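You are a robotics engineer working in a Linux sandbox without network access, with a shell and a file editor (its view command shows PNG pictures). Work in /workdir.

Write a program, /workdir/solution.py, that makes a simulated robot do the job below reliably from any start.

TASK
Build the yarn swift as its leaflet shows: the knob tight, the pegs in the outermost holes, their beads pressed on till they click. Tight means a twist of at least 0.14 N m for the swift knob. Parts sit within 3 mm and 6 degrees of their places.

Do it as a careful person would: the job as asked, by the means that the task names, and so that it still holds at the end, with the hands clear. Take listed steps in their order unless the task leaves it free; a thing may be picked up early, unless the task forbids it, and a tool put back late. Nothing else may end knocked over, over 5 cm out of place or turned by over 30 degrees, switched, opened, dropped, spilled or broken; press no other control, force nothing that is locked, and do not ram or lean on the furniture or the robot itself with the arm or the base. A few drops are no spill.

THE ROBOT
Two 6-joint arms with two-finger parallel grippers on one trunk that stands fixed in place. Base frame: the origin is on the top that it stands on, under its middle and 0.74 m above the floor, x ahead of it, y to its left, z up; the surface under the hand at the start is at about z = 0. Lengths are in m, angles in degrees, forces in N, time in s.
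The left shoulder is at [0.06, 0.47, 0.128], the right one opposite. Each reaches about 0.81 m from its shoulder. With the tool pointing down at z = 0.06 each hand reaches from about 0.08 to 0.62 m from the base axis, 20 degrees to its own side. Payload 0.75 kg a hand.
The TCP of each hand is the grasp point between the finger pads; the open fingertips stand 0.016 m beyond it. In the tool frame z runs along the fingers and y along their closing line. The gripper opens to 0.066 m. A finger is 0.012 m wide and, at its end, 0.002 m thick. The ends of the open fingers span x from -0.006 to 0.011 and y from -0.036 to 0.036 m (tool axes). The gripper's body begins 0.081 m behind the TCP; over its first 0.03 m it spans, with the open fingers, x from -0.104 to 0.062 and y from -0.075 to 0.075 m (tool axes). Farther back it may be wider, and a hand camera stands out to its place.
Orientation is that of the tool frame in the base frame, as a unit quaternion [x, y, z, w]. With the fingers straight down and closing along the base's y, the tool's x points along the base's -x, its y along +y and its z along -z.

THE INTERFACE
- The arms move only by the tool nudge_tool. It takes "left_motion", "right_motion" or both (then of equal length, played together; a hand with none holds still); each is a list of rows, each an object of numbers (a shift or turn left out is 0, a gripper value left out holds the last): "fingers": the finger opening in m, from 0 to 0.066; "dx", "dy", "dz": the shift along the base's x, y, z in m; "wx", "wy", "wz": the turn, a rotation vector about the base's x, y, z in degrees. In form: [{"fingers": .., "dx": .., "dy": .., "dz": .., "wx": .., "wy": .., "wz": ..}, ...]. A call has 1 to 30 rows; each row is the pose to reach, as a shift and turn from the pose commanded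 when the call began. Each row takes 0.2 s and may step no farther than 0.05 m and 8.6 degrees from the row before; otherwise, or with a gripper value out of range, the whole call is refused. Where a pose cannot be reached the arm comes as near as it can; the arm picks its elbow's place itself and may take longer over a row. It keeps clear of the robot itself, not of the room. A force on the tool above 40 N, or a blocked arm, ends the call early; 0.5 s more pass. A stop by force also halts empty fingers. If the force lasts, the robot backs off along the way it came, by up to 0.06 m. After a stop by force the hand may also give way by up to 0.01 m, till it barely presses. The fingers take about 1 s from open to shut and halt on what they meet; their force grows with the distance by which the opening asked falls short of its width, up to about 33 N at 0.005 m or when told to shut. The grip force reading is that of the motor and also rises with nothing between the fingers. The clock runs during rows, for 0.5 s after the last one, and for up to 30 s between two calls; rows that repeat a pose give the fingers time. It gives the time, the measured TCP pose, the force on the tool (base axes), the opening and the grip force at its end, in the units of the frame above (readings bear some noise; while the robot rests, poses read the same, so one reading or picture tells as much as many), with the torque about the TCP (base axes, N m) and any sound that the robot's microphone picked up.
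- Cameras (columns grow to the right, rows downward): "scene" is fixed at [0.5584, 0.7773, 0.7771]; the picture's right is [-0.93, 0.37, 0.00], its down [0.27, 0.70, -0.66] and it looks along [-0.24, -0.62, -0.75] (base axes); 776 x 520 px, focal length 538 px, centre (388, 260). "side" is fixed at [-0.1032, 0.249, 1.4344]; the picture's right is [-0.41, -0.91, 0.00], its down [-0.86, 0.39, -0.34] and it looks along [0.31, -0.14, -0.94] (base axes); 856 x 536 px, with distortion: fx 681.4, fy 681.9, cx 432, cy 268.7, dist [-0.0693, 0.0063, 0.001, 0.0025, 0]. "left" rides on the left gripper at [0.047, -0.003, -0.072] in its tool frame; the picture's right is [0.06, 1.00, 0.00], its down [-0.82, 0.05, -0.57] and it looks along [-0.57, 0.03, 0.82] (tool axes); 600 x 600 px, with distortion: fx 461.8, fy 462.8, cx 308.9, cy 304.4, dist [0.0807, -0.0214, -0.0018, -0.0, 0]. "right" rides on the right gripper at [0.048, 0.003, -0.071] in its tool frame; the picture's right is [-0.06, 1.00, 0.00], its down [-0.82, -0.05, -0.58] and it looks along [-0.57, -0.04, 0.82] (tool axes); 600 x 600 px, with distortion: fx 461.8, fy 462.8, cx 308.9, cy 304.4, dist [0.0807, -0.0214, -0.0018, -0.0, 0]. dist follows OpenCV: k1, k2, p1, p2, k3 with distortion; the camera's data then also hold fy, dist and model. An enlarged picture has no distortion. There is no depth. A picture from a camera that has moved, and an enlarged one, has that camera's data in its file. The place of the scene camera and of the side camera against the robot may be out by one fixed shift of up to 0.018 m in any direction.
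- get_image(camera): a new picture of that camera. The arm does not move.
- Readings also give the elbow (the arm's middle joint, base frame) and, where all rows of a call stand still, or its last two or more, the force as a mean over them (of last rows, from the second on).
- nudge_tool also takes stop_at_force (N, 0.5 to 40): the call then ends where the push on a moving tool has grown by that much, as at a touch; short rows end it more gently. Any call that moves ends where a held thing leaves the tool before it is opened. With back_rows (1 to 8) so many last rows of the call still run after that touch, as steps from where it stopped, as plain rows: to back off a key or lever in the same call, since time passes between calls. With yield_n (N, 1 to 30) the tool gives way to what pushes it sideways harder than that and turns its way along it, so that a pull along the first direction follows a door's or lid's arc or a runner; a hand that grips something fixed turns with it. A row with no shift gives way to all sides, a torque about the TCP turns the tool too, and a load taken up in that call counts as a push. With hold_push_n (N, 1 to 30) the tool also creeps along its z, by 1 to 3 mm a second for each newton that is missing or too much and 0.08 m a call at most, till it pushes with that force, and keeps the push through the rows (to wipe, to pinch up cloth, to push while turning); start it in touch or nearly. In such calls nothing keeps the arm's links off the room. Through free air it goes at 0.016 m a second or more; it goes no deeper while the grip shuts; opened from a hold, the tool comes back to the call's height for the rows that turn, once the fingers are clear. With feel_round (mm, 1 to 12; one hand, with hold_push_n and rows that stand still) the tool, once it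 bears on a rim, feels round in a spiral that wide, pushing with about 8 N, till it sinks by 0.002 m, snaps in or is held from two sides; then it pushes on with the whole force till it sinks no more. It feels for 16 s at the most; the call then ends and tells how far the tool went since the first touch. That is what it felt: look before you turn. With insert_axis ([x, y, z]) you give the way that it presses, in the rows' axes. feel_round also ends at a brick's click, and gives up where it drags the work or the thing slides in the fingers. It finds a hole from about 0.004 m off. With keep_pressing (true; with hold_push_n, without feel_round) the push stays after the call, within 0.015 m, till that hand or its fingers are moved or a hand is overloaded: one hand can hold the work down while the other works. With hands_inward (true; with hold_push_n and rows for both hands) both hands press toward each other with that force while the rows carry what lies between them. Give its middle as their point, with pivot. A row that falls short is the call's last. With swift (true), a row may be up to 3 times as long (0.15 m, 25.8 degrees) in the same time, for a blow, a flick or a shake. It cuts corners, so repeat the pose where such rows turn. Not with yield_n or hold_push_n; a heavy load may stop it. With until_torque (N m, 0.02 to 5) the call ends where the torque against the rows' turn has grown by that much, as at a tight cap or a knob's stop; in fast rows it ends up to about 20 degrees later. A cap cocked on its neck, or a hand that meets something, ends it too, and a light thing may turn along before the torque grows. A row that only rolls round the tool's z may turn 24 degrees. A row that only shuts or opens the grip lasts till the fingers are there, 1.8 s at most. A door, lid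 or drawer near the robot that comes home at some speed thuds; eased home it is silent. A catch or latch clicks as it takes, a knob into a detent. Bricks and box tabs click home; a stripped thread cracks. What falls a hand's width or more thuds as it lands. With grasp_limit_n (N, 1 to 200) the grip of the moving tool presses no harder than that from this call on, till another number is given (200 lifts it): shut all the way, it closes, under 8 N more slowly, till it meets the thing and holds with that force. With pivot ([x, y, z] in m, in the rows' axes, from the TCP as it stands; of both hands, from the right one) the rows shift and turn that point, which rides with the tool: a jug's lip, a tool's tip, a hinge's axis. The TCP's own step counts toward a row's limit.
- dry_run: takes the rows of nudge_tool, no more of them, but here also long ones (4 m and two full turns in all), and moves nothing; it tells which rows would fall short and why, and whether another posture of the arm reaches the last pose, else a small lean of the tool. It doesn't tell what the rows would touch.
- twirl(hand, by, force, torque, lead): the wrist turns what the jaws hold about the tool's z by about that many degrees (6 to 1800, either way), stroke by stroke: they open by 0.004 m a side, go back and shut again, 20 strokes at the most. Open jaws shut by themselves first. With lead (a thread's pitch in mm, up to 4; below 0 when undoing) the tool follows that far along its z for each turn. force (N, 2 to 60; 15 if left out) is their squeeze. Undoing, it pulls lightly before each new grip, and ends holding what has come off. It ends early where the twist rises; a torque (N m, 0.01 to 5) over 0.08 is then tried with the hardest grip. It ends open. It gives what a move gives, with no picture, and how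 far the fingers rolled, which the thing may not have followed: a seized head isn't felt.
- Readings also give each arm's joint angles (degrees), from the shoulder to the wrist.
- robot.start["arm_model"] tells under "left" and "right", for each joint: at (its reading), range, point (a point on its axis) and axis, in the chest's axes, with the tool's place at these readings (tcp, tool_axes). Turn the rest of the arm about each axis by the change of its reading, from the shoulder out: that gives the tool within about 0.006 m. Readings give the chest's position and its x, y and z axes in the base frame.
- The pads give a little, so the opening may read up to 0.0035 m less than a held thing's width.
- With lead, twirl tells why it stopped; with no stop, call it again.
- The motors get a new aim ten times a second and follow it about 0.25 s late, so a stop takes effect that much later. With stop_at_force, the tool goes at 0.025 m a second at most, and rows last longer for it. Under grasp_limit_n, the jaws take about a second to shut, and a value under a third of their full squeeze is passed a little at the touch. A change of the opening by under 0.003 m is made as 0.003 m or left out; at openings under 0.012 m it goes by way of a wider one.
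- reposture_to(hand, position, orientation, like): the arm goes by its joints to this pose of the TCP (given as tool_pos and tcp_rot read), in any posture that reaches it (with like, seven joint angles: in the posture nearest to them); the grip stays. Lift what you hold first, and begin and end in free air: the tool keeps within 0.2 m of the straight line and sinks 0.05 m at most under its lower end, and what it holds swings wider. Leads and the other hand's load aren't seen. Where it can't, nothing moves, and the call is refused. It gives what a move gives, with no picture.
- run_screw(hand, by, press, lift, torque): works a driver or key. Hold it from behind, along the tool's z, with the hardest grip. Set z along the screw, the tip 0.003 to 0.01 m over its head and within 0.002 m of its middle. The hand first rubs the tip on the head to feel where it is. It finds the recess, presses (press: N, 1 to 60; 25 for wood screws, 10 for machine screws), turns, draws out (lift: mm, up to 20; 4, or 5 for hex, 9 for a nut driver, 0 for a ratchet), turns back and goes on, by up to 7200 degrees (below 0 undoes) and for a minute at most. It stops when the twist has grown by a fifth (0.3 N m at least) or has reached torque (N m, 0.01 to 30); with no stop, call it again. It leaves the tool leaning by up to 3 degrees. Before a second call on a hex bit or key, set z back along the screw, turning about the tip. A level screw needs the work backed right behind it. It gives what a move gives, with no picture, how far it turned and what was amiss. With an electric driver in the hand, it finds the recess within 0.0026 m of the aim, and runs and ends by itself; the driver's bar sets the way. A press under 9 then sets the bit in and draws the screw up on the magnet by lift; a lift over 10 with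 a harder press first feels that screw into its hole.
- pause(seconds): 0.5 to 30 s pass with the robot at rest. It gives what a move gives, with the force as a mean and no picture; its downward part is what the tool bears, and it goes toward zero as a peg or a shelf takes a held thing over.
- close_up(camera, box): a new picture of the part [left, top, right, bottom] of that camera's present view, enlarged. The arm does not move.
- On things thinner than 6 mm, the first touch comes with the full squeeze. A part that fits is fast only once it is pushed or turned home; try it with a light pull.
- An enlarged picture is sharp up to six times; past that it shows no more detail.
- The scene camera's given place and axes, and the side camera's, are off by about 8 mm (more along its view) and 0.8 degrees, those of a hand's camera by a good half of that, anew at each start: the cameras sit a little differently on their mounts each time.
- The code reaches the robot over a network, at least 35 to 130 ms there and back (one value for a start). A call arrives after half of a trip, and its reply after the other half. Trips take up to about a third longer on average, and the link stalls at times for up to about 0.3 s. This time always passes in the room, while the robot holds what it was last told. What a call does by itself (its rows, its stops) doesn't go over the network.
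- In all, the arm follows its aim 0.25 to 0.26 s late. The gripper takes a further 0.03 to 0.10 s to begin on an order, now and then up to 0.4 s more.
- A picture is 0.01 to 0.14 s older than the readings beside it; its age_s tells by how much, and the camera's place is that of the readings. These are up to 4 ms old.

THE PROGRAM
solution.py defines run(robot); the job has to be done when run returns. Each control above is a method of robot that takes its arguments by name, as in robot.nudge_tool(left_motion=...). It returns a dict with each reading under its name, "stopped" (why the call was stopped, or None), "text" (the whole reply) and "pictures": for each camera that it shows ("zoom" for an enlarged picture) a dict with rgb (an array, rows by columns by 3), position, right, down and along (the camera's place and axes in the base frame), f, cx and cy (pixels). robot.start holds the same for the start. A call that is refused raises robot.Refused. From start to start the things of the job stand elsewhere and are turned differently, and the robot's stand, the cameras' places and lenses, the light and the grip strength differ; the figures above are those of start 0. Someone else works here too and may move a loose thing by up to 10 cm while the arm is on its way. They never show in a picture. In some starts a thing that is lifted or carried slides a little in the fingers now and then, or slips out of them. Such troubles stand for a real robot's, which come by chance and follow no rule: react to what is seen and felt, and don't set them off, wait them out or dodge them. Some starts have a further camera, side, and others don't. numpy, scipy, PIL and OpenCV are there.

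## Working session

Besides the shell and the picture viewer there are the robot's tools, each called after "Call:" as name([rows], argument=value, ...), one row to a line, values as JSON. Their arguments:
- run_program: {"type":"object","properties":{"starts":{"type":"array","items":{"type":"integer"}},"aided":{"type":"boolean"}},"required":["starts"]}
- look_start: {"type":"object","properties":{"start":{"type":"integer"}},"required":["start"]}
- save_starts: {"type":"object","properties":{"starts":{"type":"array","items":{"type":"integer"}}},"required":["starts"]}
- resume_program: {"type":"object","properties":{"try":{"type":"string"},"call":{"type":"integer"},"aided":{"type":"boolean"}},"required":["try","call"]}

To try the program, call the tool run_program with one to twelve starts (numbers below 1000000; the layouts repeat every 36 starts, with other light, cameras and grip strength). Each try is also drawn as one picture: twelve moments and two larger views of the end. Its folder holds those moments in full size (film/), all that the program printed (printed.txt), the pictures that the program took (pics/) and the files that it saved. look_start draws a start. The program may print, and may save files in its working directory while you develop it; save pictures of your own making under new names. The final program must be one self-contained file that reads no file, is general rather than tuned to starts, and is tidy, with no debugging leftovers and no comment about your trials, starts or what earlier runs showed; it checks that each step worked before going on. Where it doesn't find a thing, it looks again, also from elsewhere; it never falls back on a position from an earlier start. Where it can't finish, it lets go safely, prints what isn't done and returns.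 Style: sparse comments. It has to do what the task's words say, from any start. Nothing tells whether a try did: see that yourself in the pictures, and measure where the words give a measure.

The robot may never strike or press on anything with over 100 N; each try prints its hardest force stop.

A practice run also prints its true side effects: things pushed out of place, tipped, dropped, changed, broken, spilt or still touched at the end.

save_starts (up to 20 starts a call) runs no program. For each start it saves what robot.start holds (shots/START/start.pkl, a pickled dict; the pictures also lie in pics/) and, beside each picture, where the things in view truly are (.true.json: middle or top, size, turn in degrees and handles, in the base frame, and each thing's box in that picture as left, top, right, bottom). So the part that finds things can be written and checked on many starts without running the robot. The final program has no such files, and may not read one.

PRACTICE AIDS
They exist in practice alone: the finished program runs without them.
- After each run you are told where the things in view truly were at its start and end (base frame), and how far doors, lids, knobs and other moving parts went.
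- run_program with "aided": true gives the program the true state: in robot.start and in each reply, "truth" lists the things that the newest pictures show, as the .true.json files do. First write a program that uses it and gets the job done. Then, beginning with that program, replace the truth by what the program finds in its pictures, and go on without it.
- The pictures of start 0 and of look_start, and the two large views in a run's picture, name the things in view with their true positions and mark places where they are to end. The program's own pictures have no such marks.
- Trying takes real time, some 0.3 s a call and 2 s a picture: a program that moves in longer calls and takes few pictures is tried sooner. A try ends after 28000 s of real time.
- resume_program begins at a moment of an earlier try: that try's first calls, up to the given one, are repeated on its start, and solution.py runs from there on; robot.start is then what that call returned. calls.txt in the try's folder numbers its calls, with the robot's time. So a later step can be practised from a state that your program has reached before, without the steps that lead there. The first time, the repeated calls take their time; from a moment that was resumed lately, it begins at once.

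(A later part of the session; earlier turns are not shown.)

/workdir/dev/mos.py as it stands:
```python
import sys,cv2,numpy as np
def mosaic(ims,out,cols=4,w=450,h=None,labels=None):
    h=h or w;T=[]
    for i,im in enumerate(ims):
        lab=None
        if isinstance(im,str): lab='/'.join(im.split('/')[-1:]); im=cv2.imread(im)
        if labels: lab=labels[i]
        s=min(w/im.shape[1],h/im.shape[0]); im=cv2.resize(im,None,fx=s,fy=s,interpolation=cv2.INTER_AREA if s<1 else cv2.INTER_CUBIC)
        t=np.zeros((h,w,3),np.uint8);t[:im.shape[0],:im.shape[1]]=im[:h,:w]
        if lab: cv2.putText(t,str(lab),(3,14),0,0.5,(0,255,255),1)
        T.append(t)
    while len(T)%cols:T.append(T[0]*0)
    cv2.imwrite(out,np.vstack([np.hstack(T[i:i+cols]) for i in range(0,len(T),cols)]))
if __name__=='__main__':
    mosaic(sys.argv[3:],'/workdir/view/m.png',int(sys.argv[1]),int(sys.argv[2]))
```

Call:
run_program(starts=[144,145,146,147,148,149])

```text
start 144: the program ran to its end; ended at 1064 s after 714 calls; force stops 0; side effects: none; picture: runs/064_start144/film.png
truly, at the start (base frame, m): swift foot middle [0.279, 0.108, 0.059], turned -100.0 degrees; turned column middle [0.441, 0.106, 0.025], turned 169.0 degrees; bearing ring middle [0.083, -0.176, 0.005], turned 120.0 degrees; brass collar middle [0.462, -0.024, 0.005], turned -145.0 degrees; teal swift arm middle [0.406, 0.277, 0.008], turned -6.0 degrees; orange swift arm middle [0.36, 0.425, 0.008], turned 157.0 degrees; swift peg middle [0.39, -0.084, 0.054], turned -95.0 degrees; swift peg middle [0.385, -0.133, 0.054], turned -95.0 degrees; swift peg middle [0.381, -0.183, 0.054], turned -95.0 degrees; swift peg middle [0.377, -0.233, 0.054], turned -95.0 degrees; swift knob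 middle [0.155, -0.369, 0.01], turned -49.0 degrees; peg bead middle [0.496, -0.256, 0.012], turned -15.0 degrees; peg bead middle [0.196, -0.298, 0.012], turned -23.0 degrees; peg bead middle [0.181, -0.071, 0.012], turned -147.0 degrees; peg bead middle [0.128, -0.08, 0.012], turned 24.0 degrees; peg holder middle [0.383, -0.158, 0.01], turned -95.0 degrees
truly, at the end (base frame, m): swift foot middle [0.237, 0.022, 0.059], turned -131.0 degrees; turned column middle [0.237, 0.023, 0.047], turned 146.0 degrees; bearing ring middle [0.237, 0.023, 0.077], turned 2.0 degrees; teal swift arm middle [0.238, 0.023, 0.089], turned 90.0 degrees; orange swift arm middle [0.238, 0.023, 0.089], turned 180.0 degrees; swift peg middle [0.239, 0.173, 0.131], turned 43.0 degrees; swift peg middle [0.088, 0.024, 0.131], turned 138.0 degrees; swift peg middle [0.237, -0.127, 0.131], turned -135.0 degrees; swift peg middle [0.388, 0.022, 0.131], turned -11.0 degrees; swift knob middle [0.237, 0.022, 0.117], turned 85.0 degrees; peg bead middle [0.237, -0.127, 0.179], turned -36.0 degrees; peg bead middle [0.088, 0.024, 0.179], turned -107.0 degrees; peg bead middle [0.388, 0.022, 0.179], turned -55.0 degrees; peg bead middle [0.239, 0.173, 0.179], turned 162.0 degrees; yellow round brick middle [0.216, 0.603, 0.012], turned -86.0 degrees; black two-by-two sloped brick middle [0.348, 0.591, 0.012], turned 89.0 degrees
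The swift is built.

start 145: the program ran to its end; ended at 903 s after 644 calls; force stops 0; side effects: none; picture: runs/064_start145/film.png
truly, at the start (base frame, m): swift foot middle [0.252, 0.006, 0.059], turned 89.0 degrees; turned column middle [0.406, -0.078, 0.025], turned -20.0 degrees; bearing ring middle [0.288, -0.284, 0.005], turned 8.0 degrees; brass collar middle [0.253, -0.229, 0.005], turned 179.0 degrees; teal swift arm middle [0.296, 0.134, 0.008], turned 180.0 degrees; orange swift arm middle [0.153, 0.296, 0.008], turned -20.0 degrees; swift peg middle [0.412, -0.211, 0.054], turned -90.0 degrees; swift peg middle [0.412, -0.261, 0.054], turned -90.0 degrees; swift peg middle [0.412, -0.311, 0.054], turned -90.0 degrees; swift peg middle [0.412, -0.361, 0.054], turned -90.0 degrees; swift knob middle [0.257, -0.133, 0.01], turned -53.0 degrees; peg bead middle [0.267, -0.345, 0.012], turned -6.0 degrees; peg bead middle [0.58, -0.272, 0.012], turned -42.0 degrees; peg bead middle [0.148, -0.345, 0.012], turned 131.0 degrees; peg bead middle [0.314, -0.221, 0.012], turned -97.0 degrees; white two-by-two brick middle [0.416, 0.455, 0.012], turned 87.0 degrees
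truly, at the end (base frame, m): swift foot middle [0.253, 0.003, 0.059], turned 85.0 degrees; turned column middle [0.253, 0.003, 0.047], turned -9.0 degrees; bearing ring middle [0.253, 0.003, 0.077], turned -111.0 degrees; brass collar middle [0.253, 0.003, 0.102], turned -10.0 degrees; teal swift arm middle [0.253, 0.003, 0.089], turned -91.0 degrees; orange swift arm middle [0.253, 0.003, 0.089], turned -1.0 degrees; swift peg middle [0.255, 0.153, 0.131], turned 44.0 degrees; swift peg middle [0.103, 0.005, 0.131], turned 144.0 degrees; swift peg middle [0.252, -0.147, 0.131], turned -118.0 degrees; swift peg middle [0.403, 0.002, 0.13], turned 27.0 degrees; swift knob middle [0.253, 0.003, 0.117], turned 140.0 degrees; peg bead middle [0.255, 0.153, 0.179], turned -162.0 degrees; peg bead middle [0.252, -0.147, 0.179], turned 12.0 degrees; peg bead middle [0.103, 0.005, 0.179], turned 35.0 degrees; peg bead middle [0.403, 0.002, 0.179], turned -38.0 degrees; yellow round brick middle [0.216, 0.503, 0.012], turned -86.0 degrees
The swift is built.

start 146: the program ran to its end; ended at 1310 s after 880 calls; force stops 0; side effects: none; picture: runs/064_start146/film.png
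truly, at the start (base frame, m): swift foot middle [0.196, 0.143, 0.059], turned 146.0 degrees; turned column middle [0.212, -0.288, 0.025], turned -173.0 degrees; bearing ring middle [0.353, 0.167, 0.005], turned -117.0 degrees; brass collar middle [0.189, -0.199, 0.005], turned -156.0 degrees; teal swift arm middle [0.454, 0.426, 0.008], turned -177.0 degrees; orange swift arm middle [0.357, 0.307, 0.008], turned -2.0 degrees; swift peg middle [0.323, -0.108, 0.054], turned -65.0 degrees; swift peg middle [0.344, -0.154, 0.054], turned -65.0 degrees; swift peg middle [0.365, -0.199, 0.054], turned -65.0 degrees; swift peg middle [0.386, -0.245, 0.054], turned -65.0 degrees; swift knob middle [0.075, -0.093, 0.01], turned 126.0 degrees; peg bead middle [0.351, 0.055, 0.012], turned 57.0 degrees; peg bead middle [0.096, -0.201, 0.012], turned 55.0 degrees; peg bead middle [0.484, -0.29, 0.012], turned -5.0 degrees; peg bead middle [0.235, -0.012, 0.012], turned -15.0 degrees; peg holder middle [0.354, -0.177, 0.01], turned -65.0 degrees
truly, at the end (base frame, m): swift foot middle [0.237, 0.013, 0.059], turned 114.0 degrees; turned column middle [0.237, 0.014, 0.047], turned 172.0 degrees; bearing ring middle [0.237, 0.014, 0.077], turned -145.0 degrees; brass collar middle [0.237, 0.014, 0.102], turned 149.0 degrees; teal swift arm middle [0.237, 0.014, 0.089], turned 89.0 degrees; orange swift arm middle [0.237, 0.014, 0.089], turned 178.0 degrees; swift peg middle [0.087, 0.018, 0.131], turned 164.0 degrees; swift peg middle [0.236, -0.136, 0.131], turned -135.0 degrees; swift peg middle [0.239, 0.164, 0.131], turned 104.0 degrees; swift peg middle [0.387, 0.01, 0.131], turned 13.0 degrees; swift knob middle [0.237, 0.013, 0.117], turned -111.0 degrees; peg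 bead middle [0.387, 0.01, 0.179], turned -75.0 degrees; peg bead middle [0.087, 0.018, 0.179], turned -79.0 degrees; peg bead middle [0.236, -0.136, 0.179], turned 35.0 degrees; peg bead middle [0.239, 0.164, 0.179], turned 162.0 degrees; black two-by-two sloped brick middle [0.298, 0.591, 0.012], turned 89.0 degrees
The swift is built.

start 147: the program ran to its end; ended at 1221 s after 809 calls; force stops 0; side effects: none; picture: runs/064_start147/film.png
truly, at the start (base frame, m): swift foot middle [0.406, 0.052, 0.059], turned -163.0 degrees; turned column middle [0.263, -0.01, 0.025], turned -38.0 degrees; bearing ring middle [0.48, -0.274, 0.005], turned 49.0 degrees; brass collar middle [0.388, -0.086, 0.005], turned 141.0 degrees; teal swift arm middle [0.368, 0.174, 0.008], turned -3.0 degrees; orange swift arm middle [0.271, 0.347, 0.008], turned 1.0 degrees; swift peg middle [0.41, -0.175, 0.054], turned -90.0 degrees; swift peg middle [0.41, -0.225, 0.054], turned -90.0 degrees; swift peg middle [0.41, -0.275, 0.054], turned -90.0 degrees; swift peg middle [0.41, -0.325, 0.054], turned -90.0 degrees; swift knob middle [0.318, -0.482, 0.01], turned 179.0 degrees; peg bead middle [0.29, -0.317, 0.012], turned -125.0 degrees; peg bead middle [0.391, -0.387, 0.012], turned -29.0 degrees; peg bead middle [0.296, -0.088, 0.012], turned -75.0 degrees; peg bead middle [0.276, -0.221, 0.012], turned 133.0 degrees; peg holder middle [0.41, -0.25, 0.01], turned -90.0 degrees
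truly, at the end (base frame, m): swift foot middle [0.269, -0.005, 0.059], turned -160.0 degrees; turned column middle [0.269, -0.004, 0.047], turned -44.0 degrees; bearing ring middle [0.269, -0.004, 0.077], turned -173.0 degrees; brass collar middle [0.269, -0.004, 0.102], turned 31.0 degrees; teal swift arm middle [0.27, -0.004, 0.089], turned -180.0 degrees; orange swift arm middle [0.27, -0.004, 0.089], turned 90.0 degrees; swift peg middle [0.269, 0.146, 0.131], turned 58.0 degrees; swift peg middle [0.119, -0.004, 0.131], turned 137.0 degrees; swift peg middle [0.27, -0.154, 0.131], turned -130.0 degrees; swift peg middle [0.42, -0.004, 0.131], turned 16.0 degrees; swift knob middle [0.269, -0.005, 0.117], turned 23.0 degrees; peg bead middle [0.269, 0.146, 0.179], turned 83.0 degrees; peg bead middle [0.119, -0.004, 0.179], turned -143.0 degrees; peg bead middle [0.27, -0.154, 0.179], turned -75.0 degrees; peg bead middle [0.42, -0.004, 0.179], turned -126.0 degrees; yellow round brick middle [0.216, 0.503, 0.012], turned -86.0 degrees
The swift is built.

start 148: the program ran to its end; ended at 1010 s after 687 calls; force stops 0; side effects: none; picture: runs/064_start148/film.png
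truly, at the start (base frame, m): swift foot middle [0.28, 0.065, 0.059], turned -57.0 degrees; turned column middle [0.415, 0.091, 0.025], turned 169.0 degrees; bearing ring middle [0.242, -0.077, 0.005], turned 45.0 degrees; brass collar middle [0.363, -0.319, 0.005], turned -57.0 degrees; teal swift arm middle [0.431, 0.447, 0.008], turned -13.0 degrees; orange swift arm middle [0.317, 0.29, 0.008], turned -5.0 degrees; swift peg middle [0.43, -0.088, 0.054], turned -90.0 degrees; swift peg middle [0.43, -0.138, 0.054], turned -90.0 degrees; swift peg middle [0.43, -0.188, 0.054], turned -90.0 degrees; swift peg middle [0.431, -0.238, 0.054], turned -90.0 degrees; swift knob middle [0.112, -0.246, 0.01], turned 151.0 degrees; peg bead middle [0.171, -0.115, 0.012], turned -12.0 degrees; peg bead middle [0.325, -0.198, 0.012], turned 122.0 degrees; peg bead middle [0.214, -0.161, 0.012], turned -14.0 degrees; peg bead middle [0.222, -0.31, 0.012], turned 40.0 degrees; peg holder middle [0.43, -0.163, 0.01], turned -90.0 degrees
truly, at the end (base frame, m): swift foot middle [0.242, 0.008, 0.059], turned -67.0 degrees; turned column middle [0.242, 0.008, 0.047], turned 144.0 degrees; bearing ring middle [0.242, 0.008, 0.077], turned -53.0 degrees; brass collar middle [0.242, 0.008, 0.102], turned 133.0 degrees; teal swift arm middle [0.242, 0.008, 0.089], turned -1.0 degrees; orange swift arm middle [0.242, 0.008, 0.089], turned 89.0 degrees; swift peg middle [0.244, 0.158, 0.131], turned 47.0 degrees; swift peg middle [0.092, 0.01, 0.131], turned 135.0 degrees; swift peg middle [0.24, -0.142, 0.131], turned -116.0 degrees; swift peg middle [0.392, 0.006, 0.131], turned -6.0 degrees; swift knob middle [0.242, 0.008, 0.117], turned -60.0 degrees; peg bead middle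 [0.392, 0.006, 0.179], turned 43.0 degrees; peg bead middle [0.092, 0.01, 0.179], turned 72.0 degrees; peg bead middle [0.244, 0.158, 0.179], turned -21.0 degrees; peg bead middle [0.24, -0.142, 0.179], turned 54.0 degrees; yellow round brick middle [0.216, 0.603, 0.012], turned -86.0 degrees
The swift is built.

start 149: the program ran to its end; ended at 984 s after 694 calls; force stops 0; side effects: none; picture: runs/064_start149/film.png
truly, at the start (base frame, m): swift foot middle [0.345, 0.1, 0.059], turned -43.0 degrees; turned column middle [0.294, -0.071, 0.025], turned 42.0 degrees; bearing ring middle [0.156, -0.165, 0.005], turned 65.0 degrees; brass collar middle [0.342, -0.222, 0.005], turned 171.0 degrees; teal swift arm middle [0.35, 0.22, 0.008], turned 0.0 degrees; orange swift arm middle [0.286, 0.391, 0.008], turned -168.0 degrees; swift peg middle [0.406, -0.119, 0.054], turned -87.0 degrees; swift peg middle [0.409, -0.169, 0.054], turned -87.0 degrees; swift peg middle [0.411, -0.219, 0.054], turned -87.0 degrees; swift peg middle [0.414, -0.269, 0.054], turned -87.0 degrees; swift knob middle [0.176, -0.261, 0.01], turned 101.0 degrees; peg bead middle [0.183, 0.058, 0.012], turned 53.0 degrees; peg bead middle [0.337, -0.152, 0.012], turned -126.0 degrees; peg bead middle [0.387, -0.408, 0.012], turned -126.0 degrees; peg bead middle [0.358, -0.048, 0.012], turned 135.0 degrees; peg holder middle [0.41, -0.194, 0.01], turned -87.0 degrees
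truly, at the end (base frame, m): swift foot middle [0.27, -0.003, 0.059], turned -59.0 degrees; turned column middle [0.27, -0.003, 0.047], turned 65.0 degrees; bearing ring middle [0.27, -0.003, 0.077], turned -17.0 degrees; brass collar middle [0.27, -0.003, 0.102], turned 70.0 degrees; teal swift arm middle [0.27, -0.003, 0.089], turned 179.0 degrees; orange swift arm middle [0.271, -0.004, 0.089], turned -91.0 degrees; swift peg middle [0.272, 0.147, 0.131], turned 48.0 degrees; swift peg middle [0.121, -0.002, 0.131], turned 74.0 degrees; swift peg middle [0.268, -0.154, 0.13], turned -137.0 degrees; swift peg middle [0.42, -0.006, 0.131], turned 3.0 degrees; swift knob middle [0.27, -0.003, 0.117], turned -99.0 degrees; peg bead middle [0.121, -0.002, 0.179], turned 117.0 degrees; peg bead middle [0.42, -0.006, 0.179], turned 21.0 degrees; peg bead middle [0.268, -0.154, 0.179], turned -71.0 degrees; peg bead middle [0.272, 0.147, 0.179], turned -125.0 degrees; yellow round brick middle [0.216, 0.553, 0.012], turned -86.0 degrees
The swift is built.
```

View /workdir/runs/063_start143/film.png

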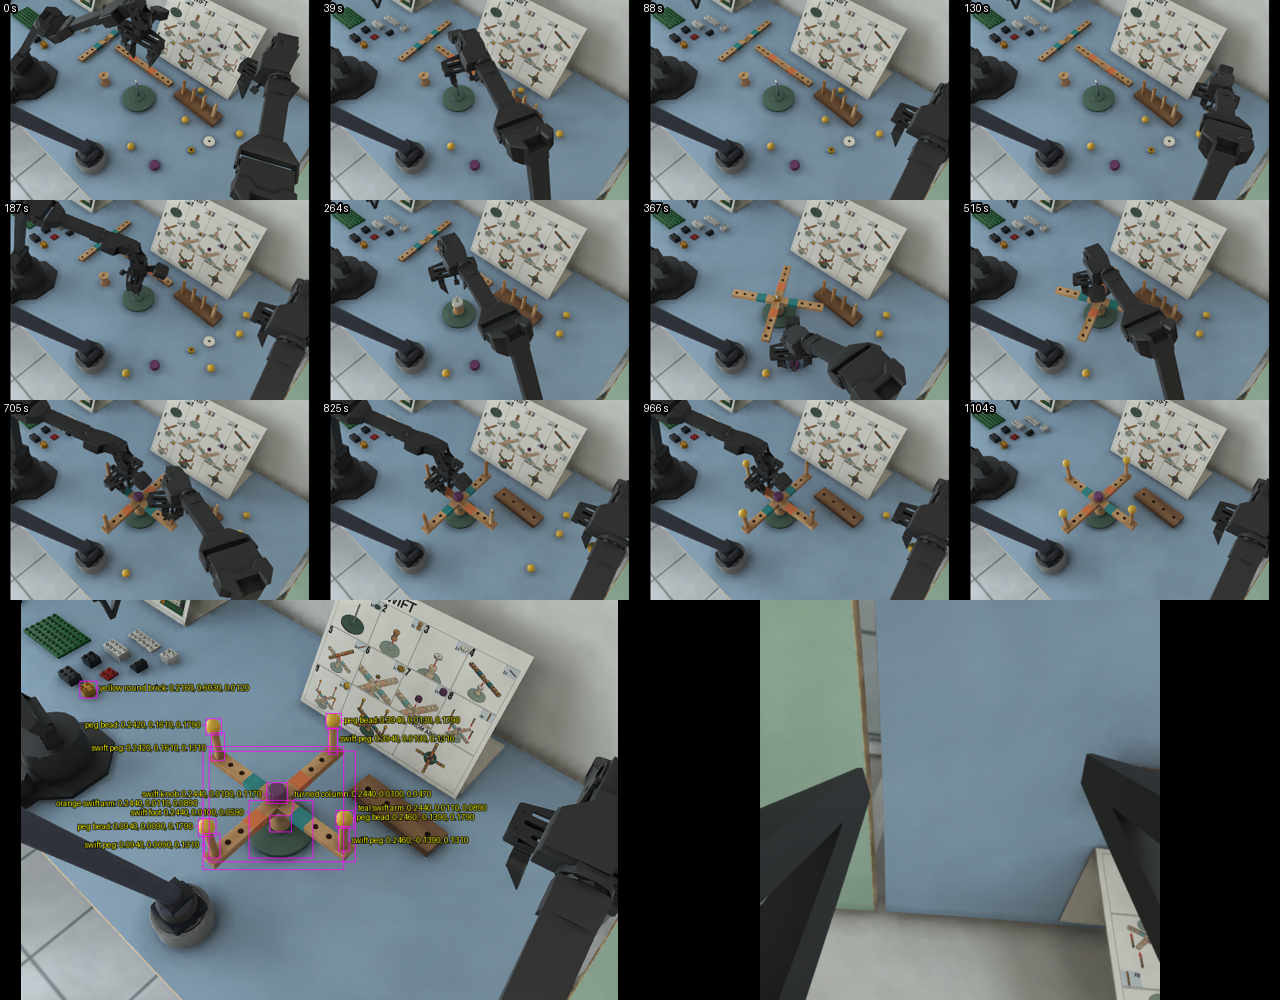

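```bash
cd /workdir; cmp solution.py /tmp/final_063.py && echo same; ls runs/064_start146; sed -n '1,3p;400,402p' runs/064_start146/calls.txt | cut -c1-260; for r in runs/063_* runs/064_*; do echo "$r thud $(grep -ci thud $r/calls.txt) snap $(grep -ci snap $r/calls.txt) left-tool $(grep -ci 'left the tool' $r/calls.txt) torque-stop $(grep -ci until_torque $r/calls.txt)"; done; ls runs/064_start144/film; sed -n 1,40p dev/pv.py
```

```text
same
calls.txt
film
film.png
pics
printed.txt
solution.py
1 0.8 s reposture_to
2 4.3 s nudge_tool
3 5.1 s reposture_to
400 625.9 s nudge_tool
401 627.0 s nudge_tool
402 628.4 s nudge_tool
runs/063_start138 thud 0 snap 0 left-tool 0 torque-stop 0
runs/063_start139 thud 0 snap 0 left-tool 0 torque-stop 0
runs/063_start140 thud 0 snap 0 left-tool 0 torque-stop 0
runs/063_start141 thud 0 snap 0 left-tool 0 torque-stop 0
runs/063_start142 thud 0 snap 0 left-tool 0 torque-stop 0
runs/063_start143 thud 0 snap 0 left-tool 0 torque-stop 0
runs/064_start144 thud 0 snap 0 left-tool 0 torque-stop 0
runs/064_start145 thud 0 snap 0 left-tool 0 torque-stop 0
runs/064_start146 thud 0 snap 0 left-tool 0 torque-stop 0
runs/064_start147 thud 0 snap 0 left-tool 0 torque-stop 0
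runs/064_start148 thud 0 snap 0 left-tool 0 torque-stop 0
runs/064_start149 thud 0 snap 0 left-tool 0 torque-stop 0
00_0s.png
01_36s.png
02_87s.png
03_131s.png
04_193s.png
05_271s.png
06_342s.png
07_476s.png
08_658s.png
09_812s.png
10_952s.png
11_1064s.png
import sys,glob,re,cv2
from mos import mosaic
run=sorted(glob.glob('/workdir/runs/%s_start%s'%tuple(sys.argv[1].split(':'))))[0];t0,t1=map(float,sys.argv[2:4]);size=int(sys.argv[4]) if len(sys.argv)>4 else 300
calls=[l.split() for l in open(run+'/calls.txt') if 'get_image' in l]
fs=sorted((f for f in glob.glob(run+'/pics/*.png') if not f.split('/')[-1].startswith('000_')),key=lambda f:int(f.split('/')[-1].split('_')[0]))
fs=fs[len(fs)-len(calls):];ims=[];lab=[]
for c,f in zip(calls,fs):
    if t0<=float(c[1])<=t1: ims.append(cv2.imread(f));lab.append('%s %ss %s'%(c[0],c[1],f.split('_')[-1][0]))
mosaic(ims,'/workdir/view/m.png',min(len(ims),1800//size),size,size,lab);print(len(ims),len(calls),len(fs))
```

View /workdir/runs/064_start144/film.png

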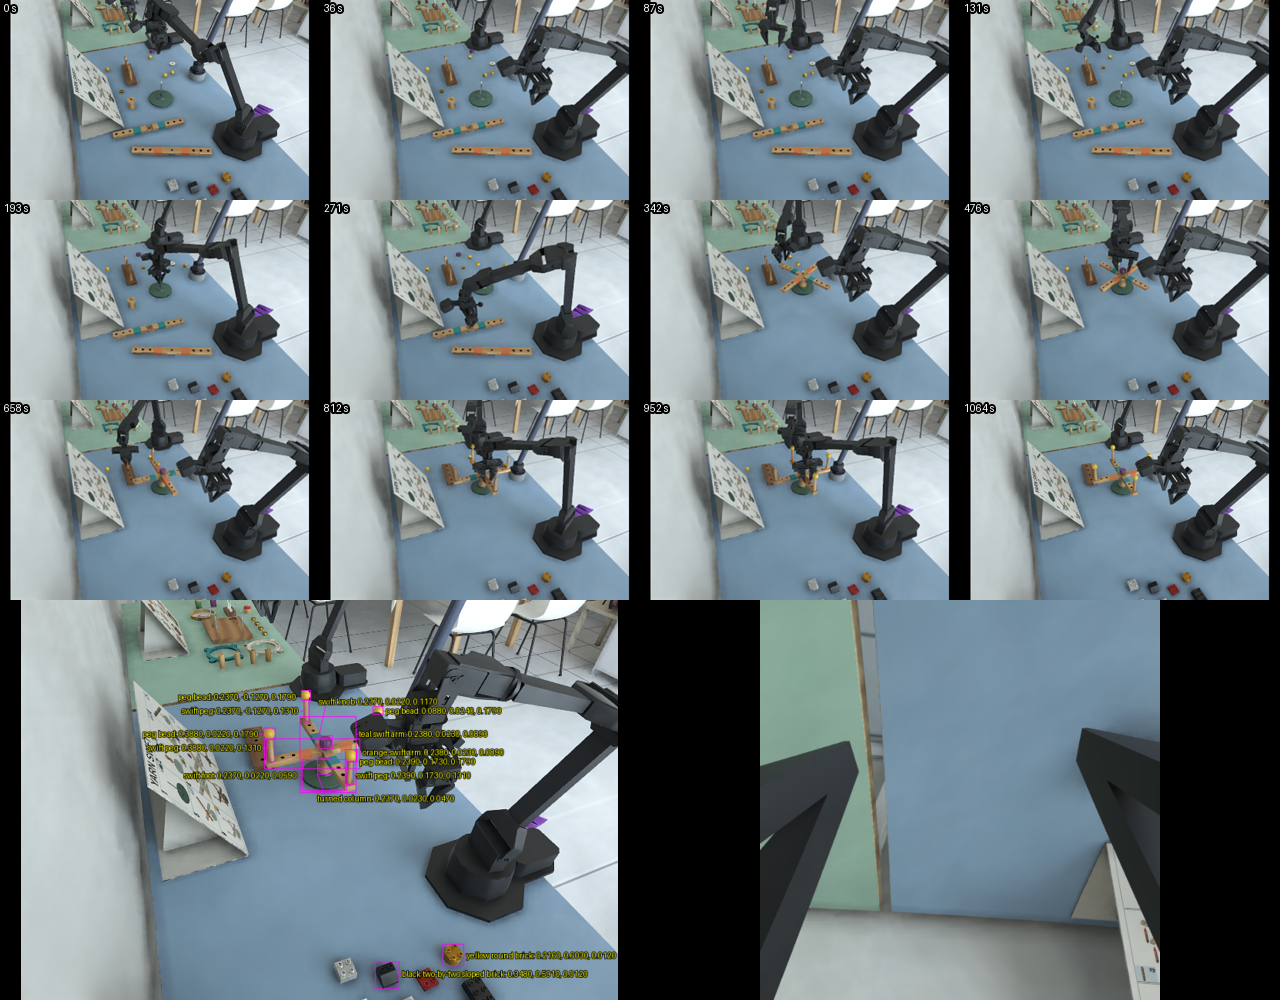

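View /workdir/runs/064_start146/film.png

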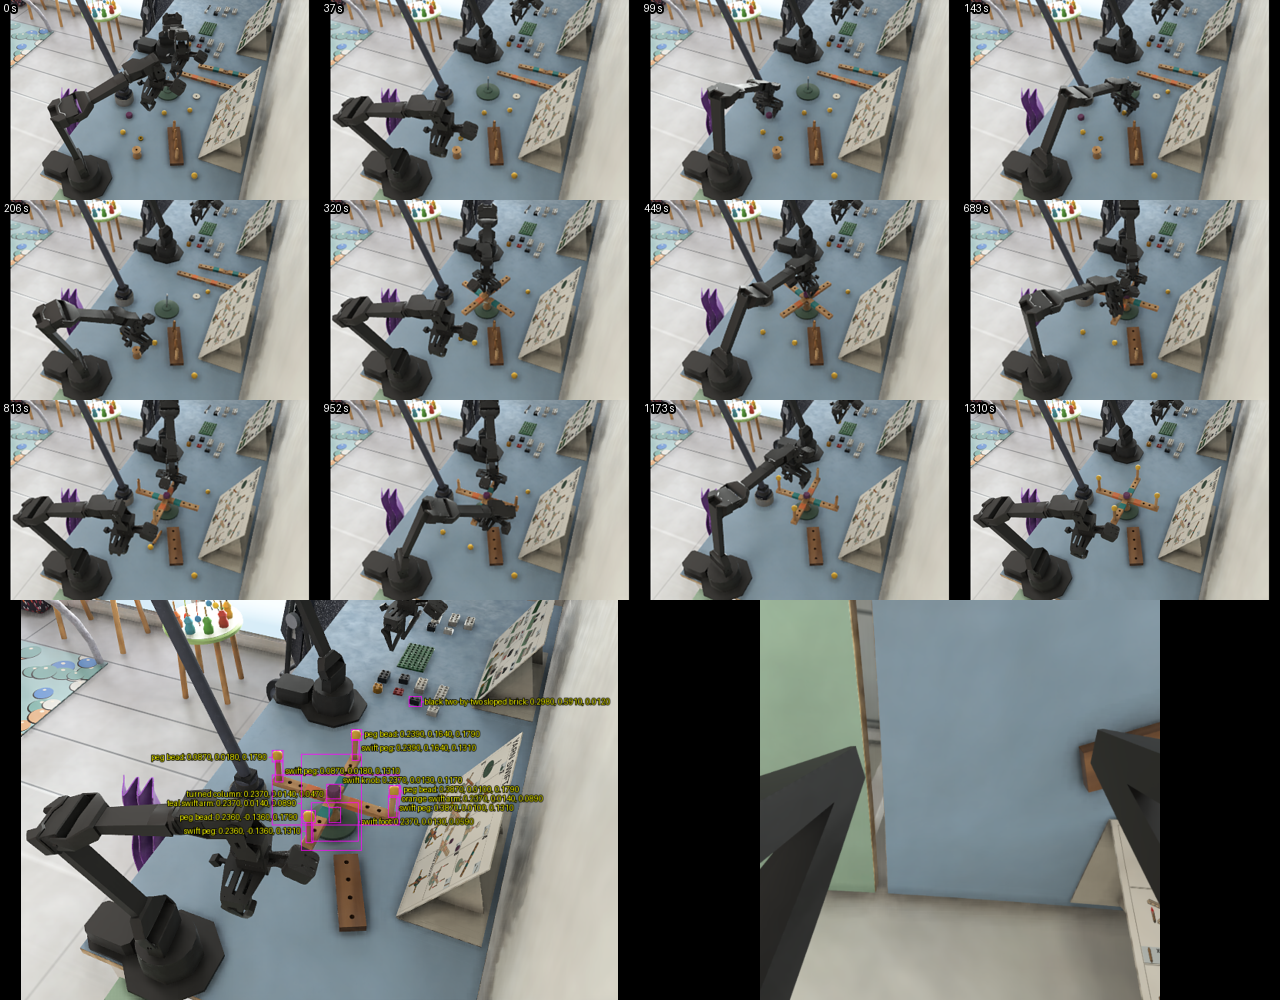

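```bash
cd /workdir/dev; python3 pv.py 064:144 335 400 225; cp ../view/m.png ../view/c144.png; python3 pv.py 064:146 560 1200 128; cp ../view/m.png ../view/c146.png; python3 pv.py 064:147 110 1150 112; cp ../view/m.png ../view/c147.png
```

```text
8 165 165
96 196 196
156 196 196
```

View /workdir/view/c144.png

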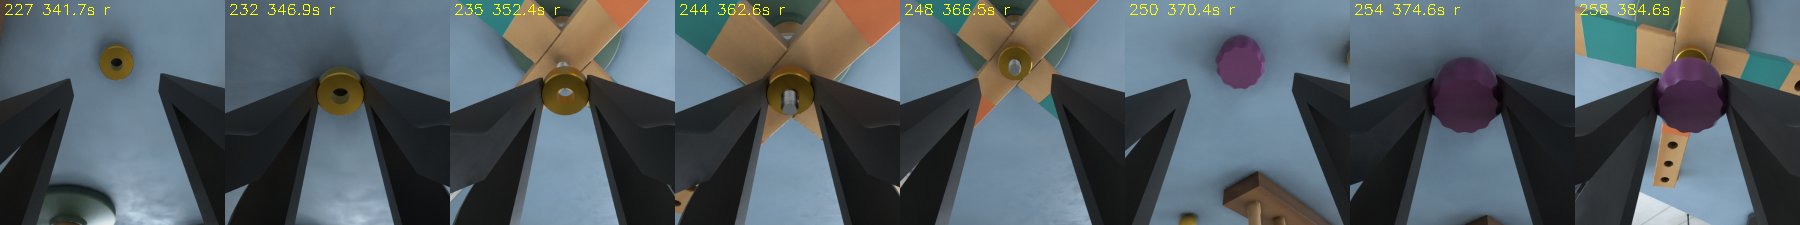

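View /workdir/view/c146.png

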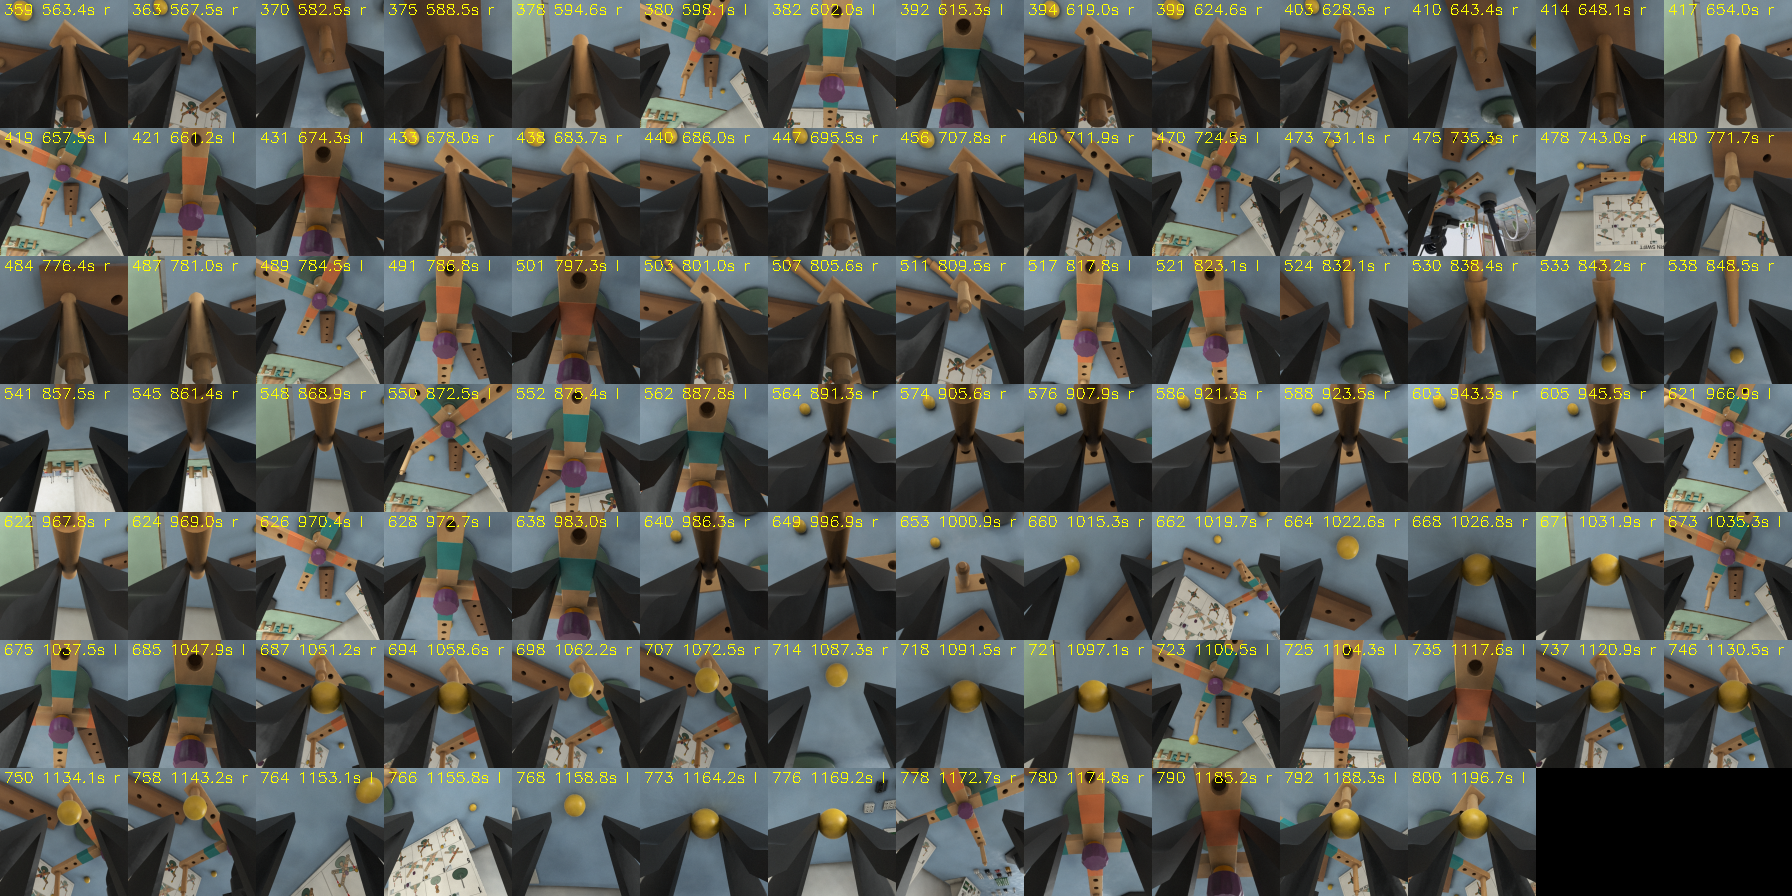

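View /workdir/view/c147.png

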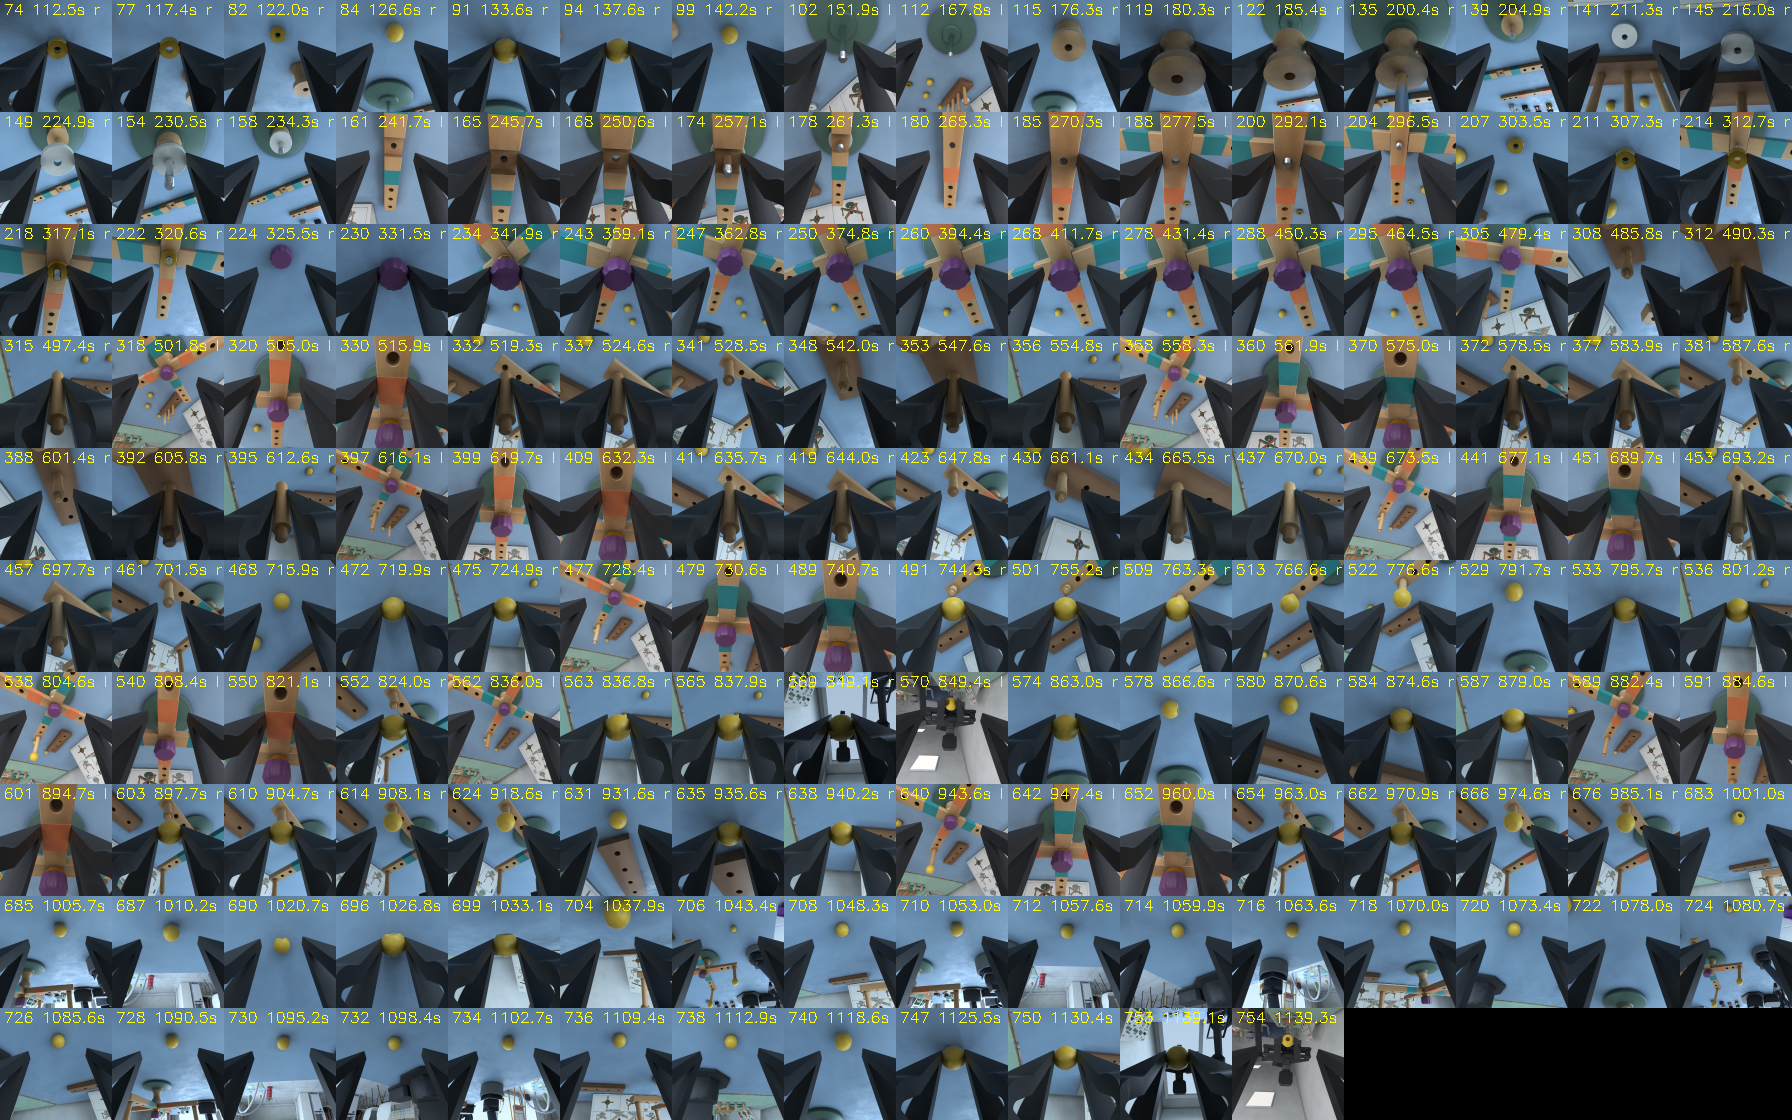

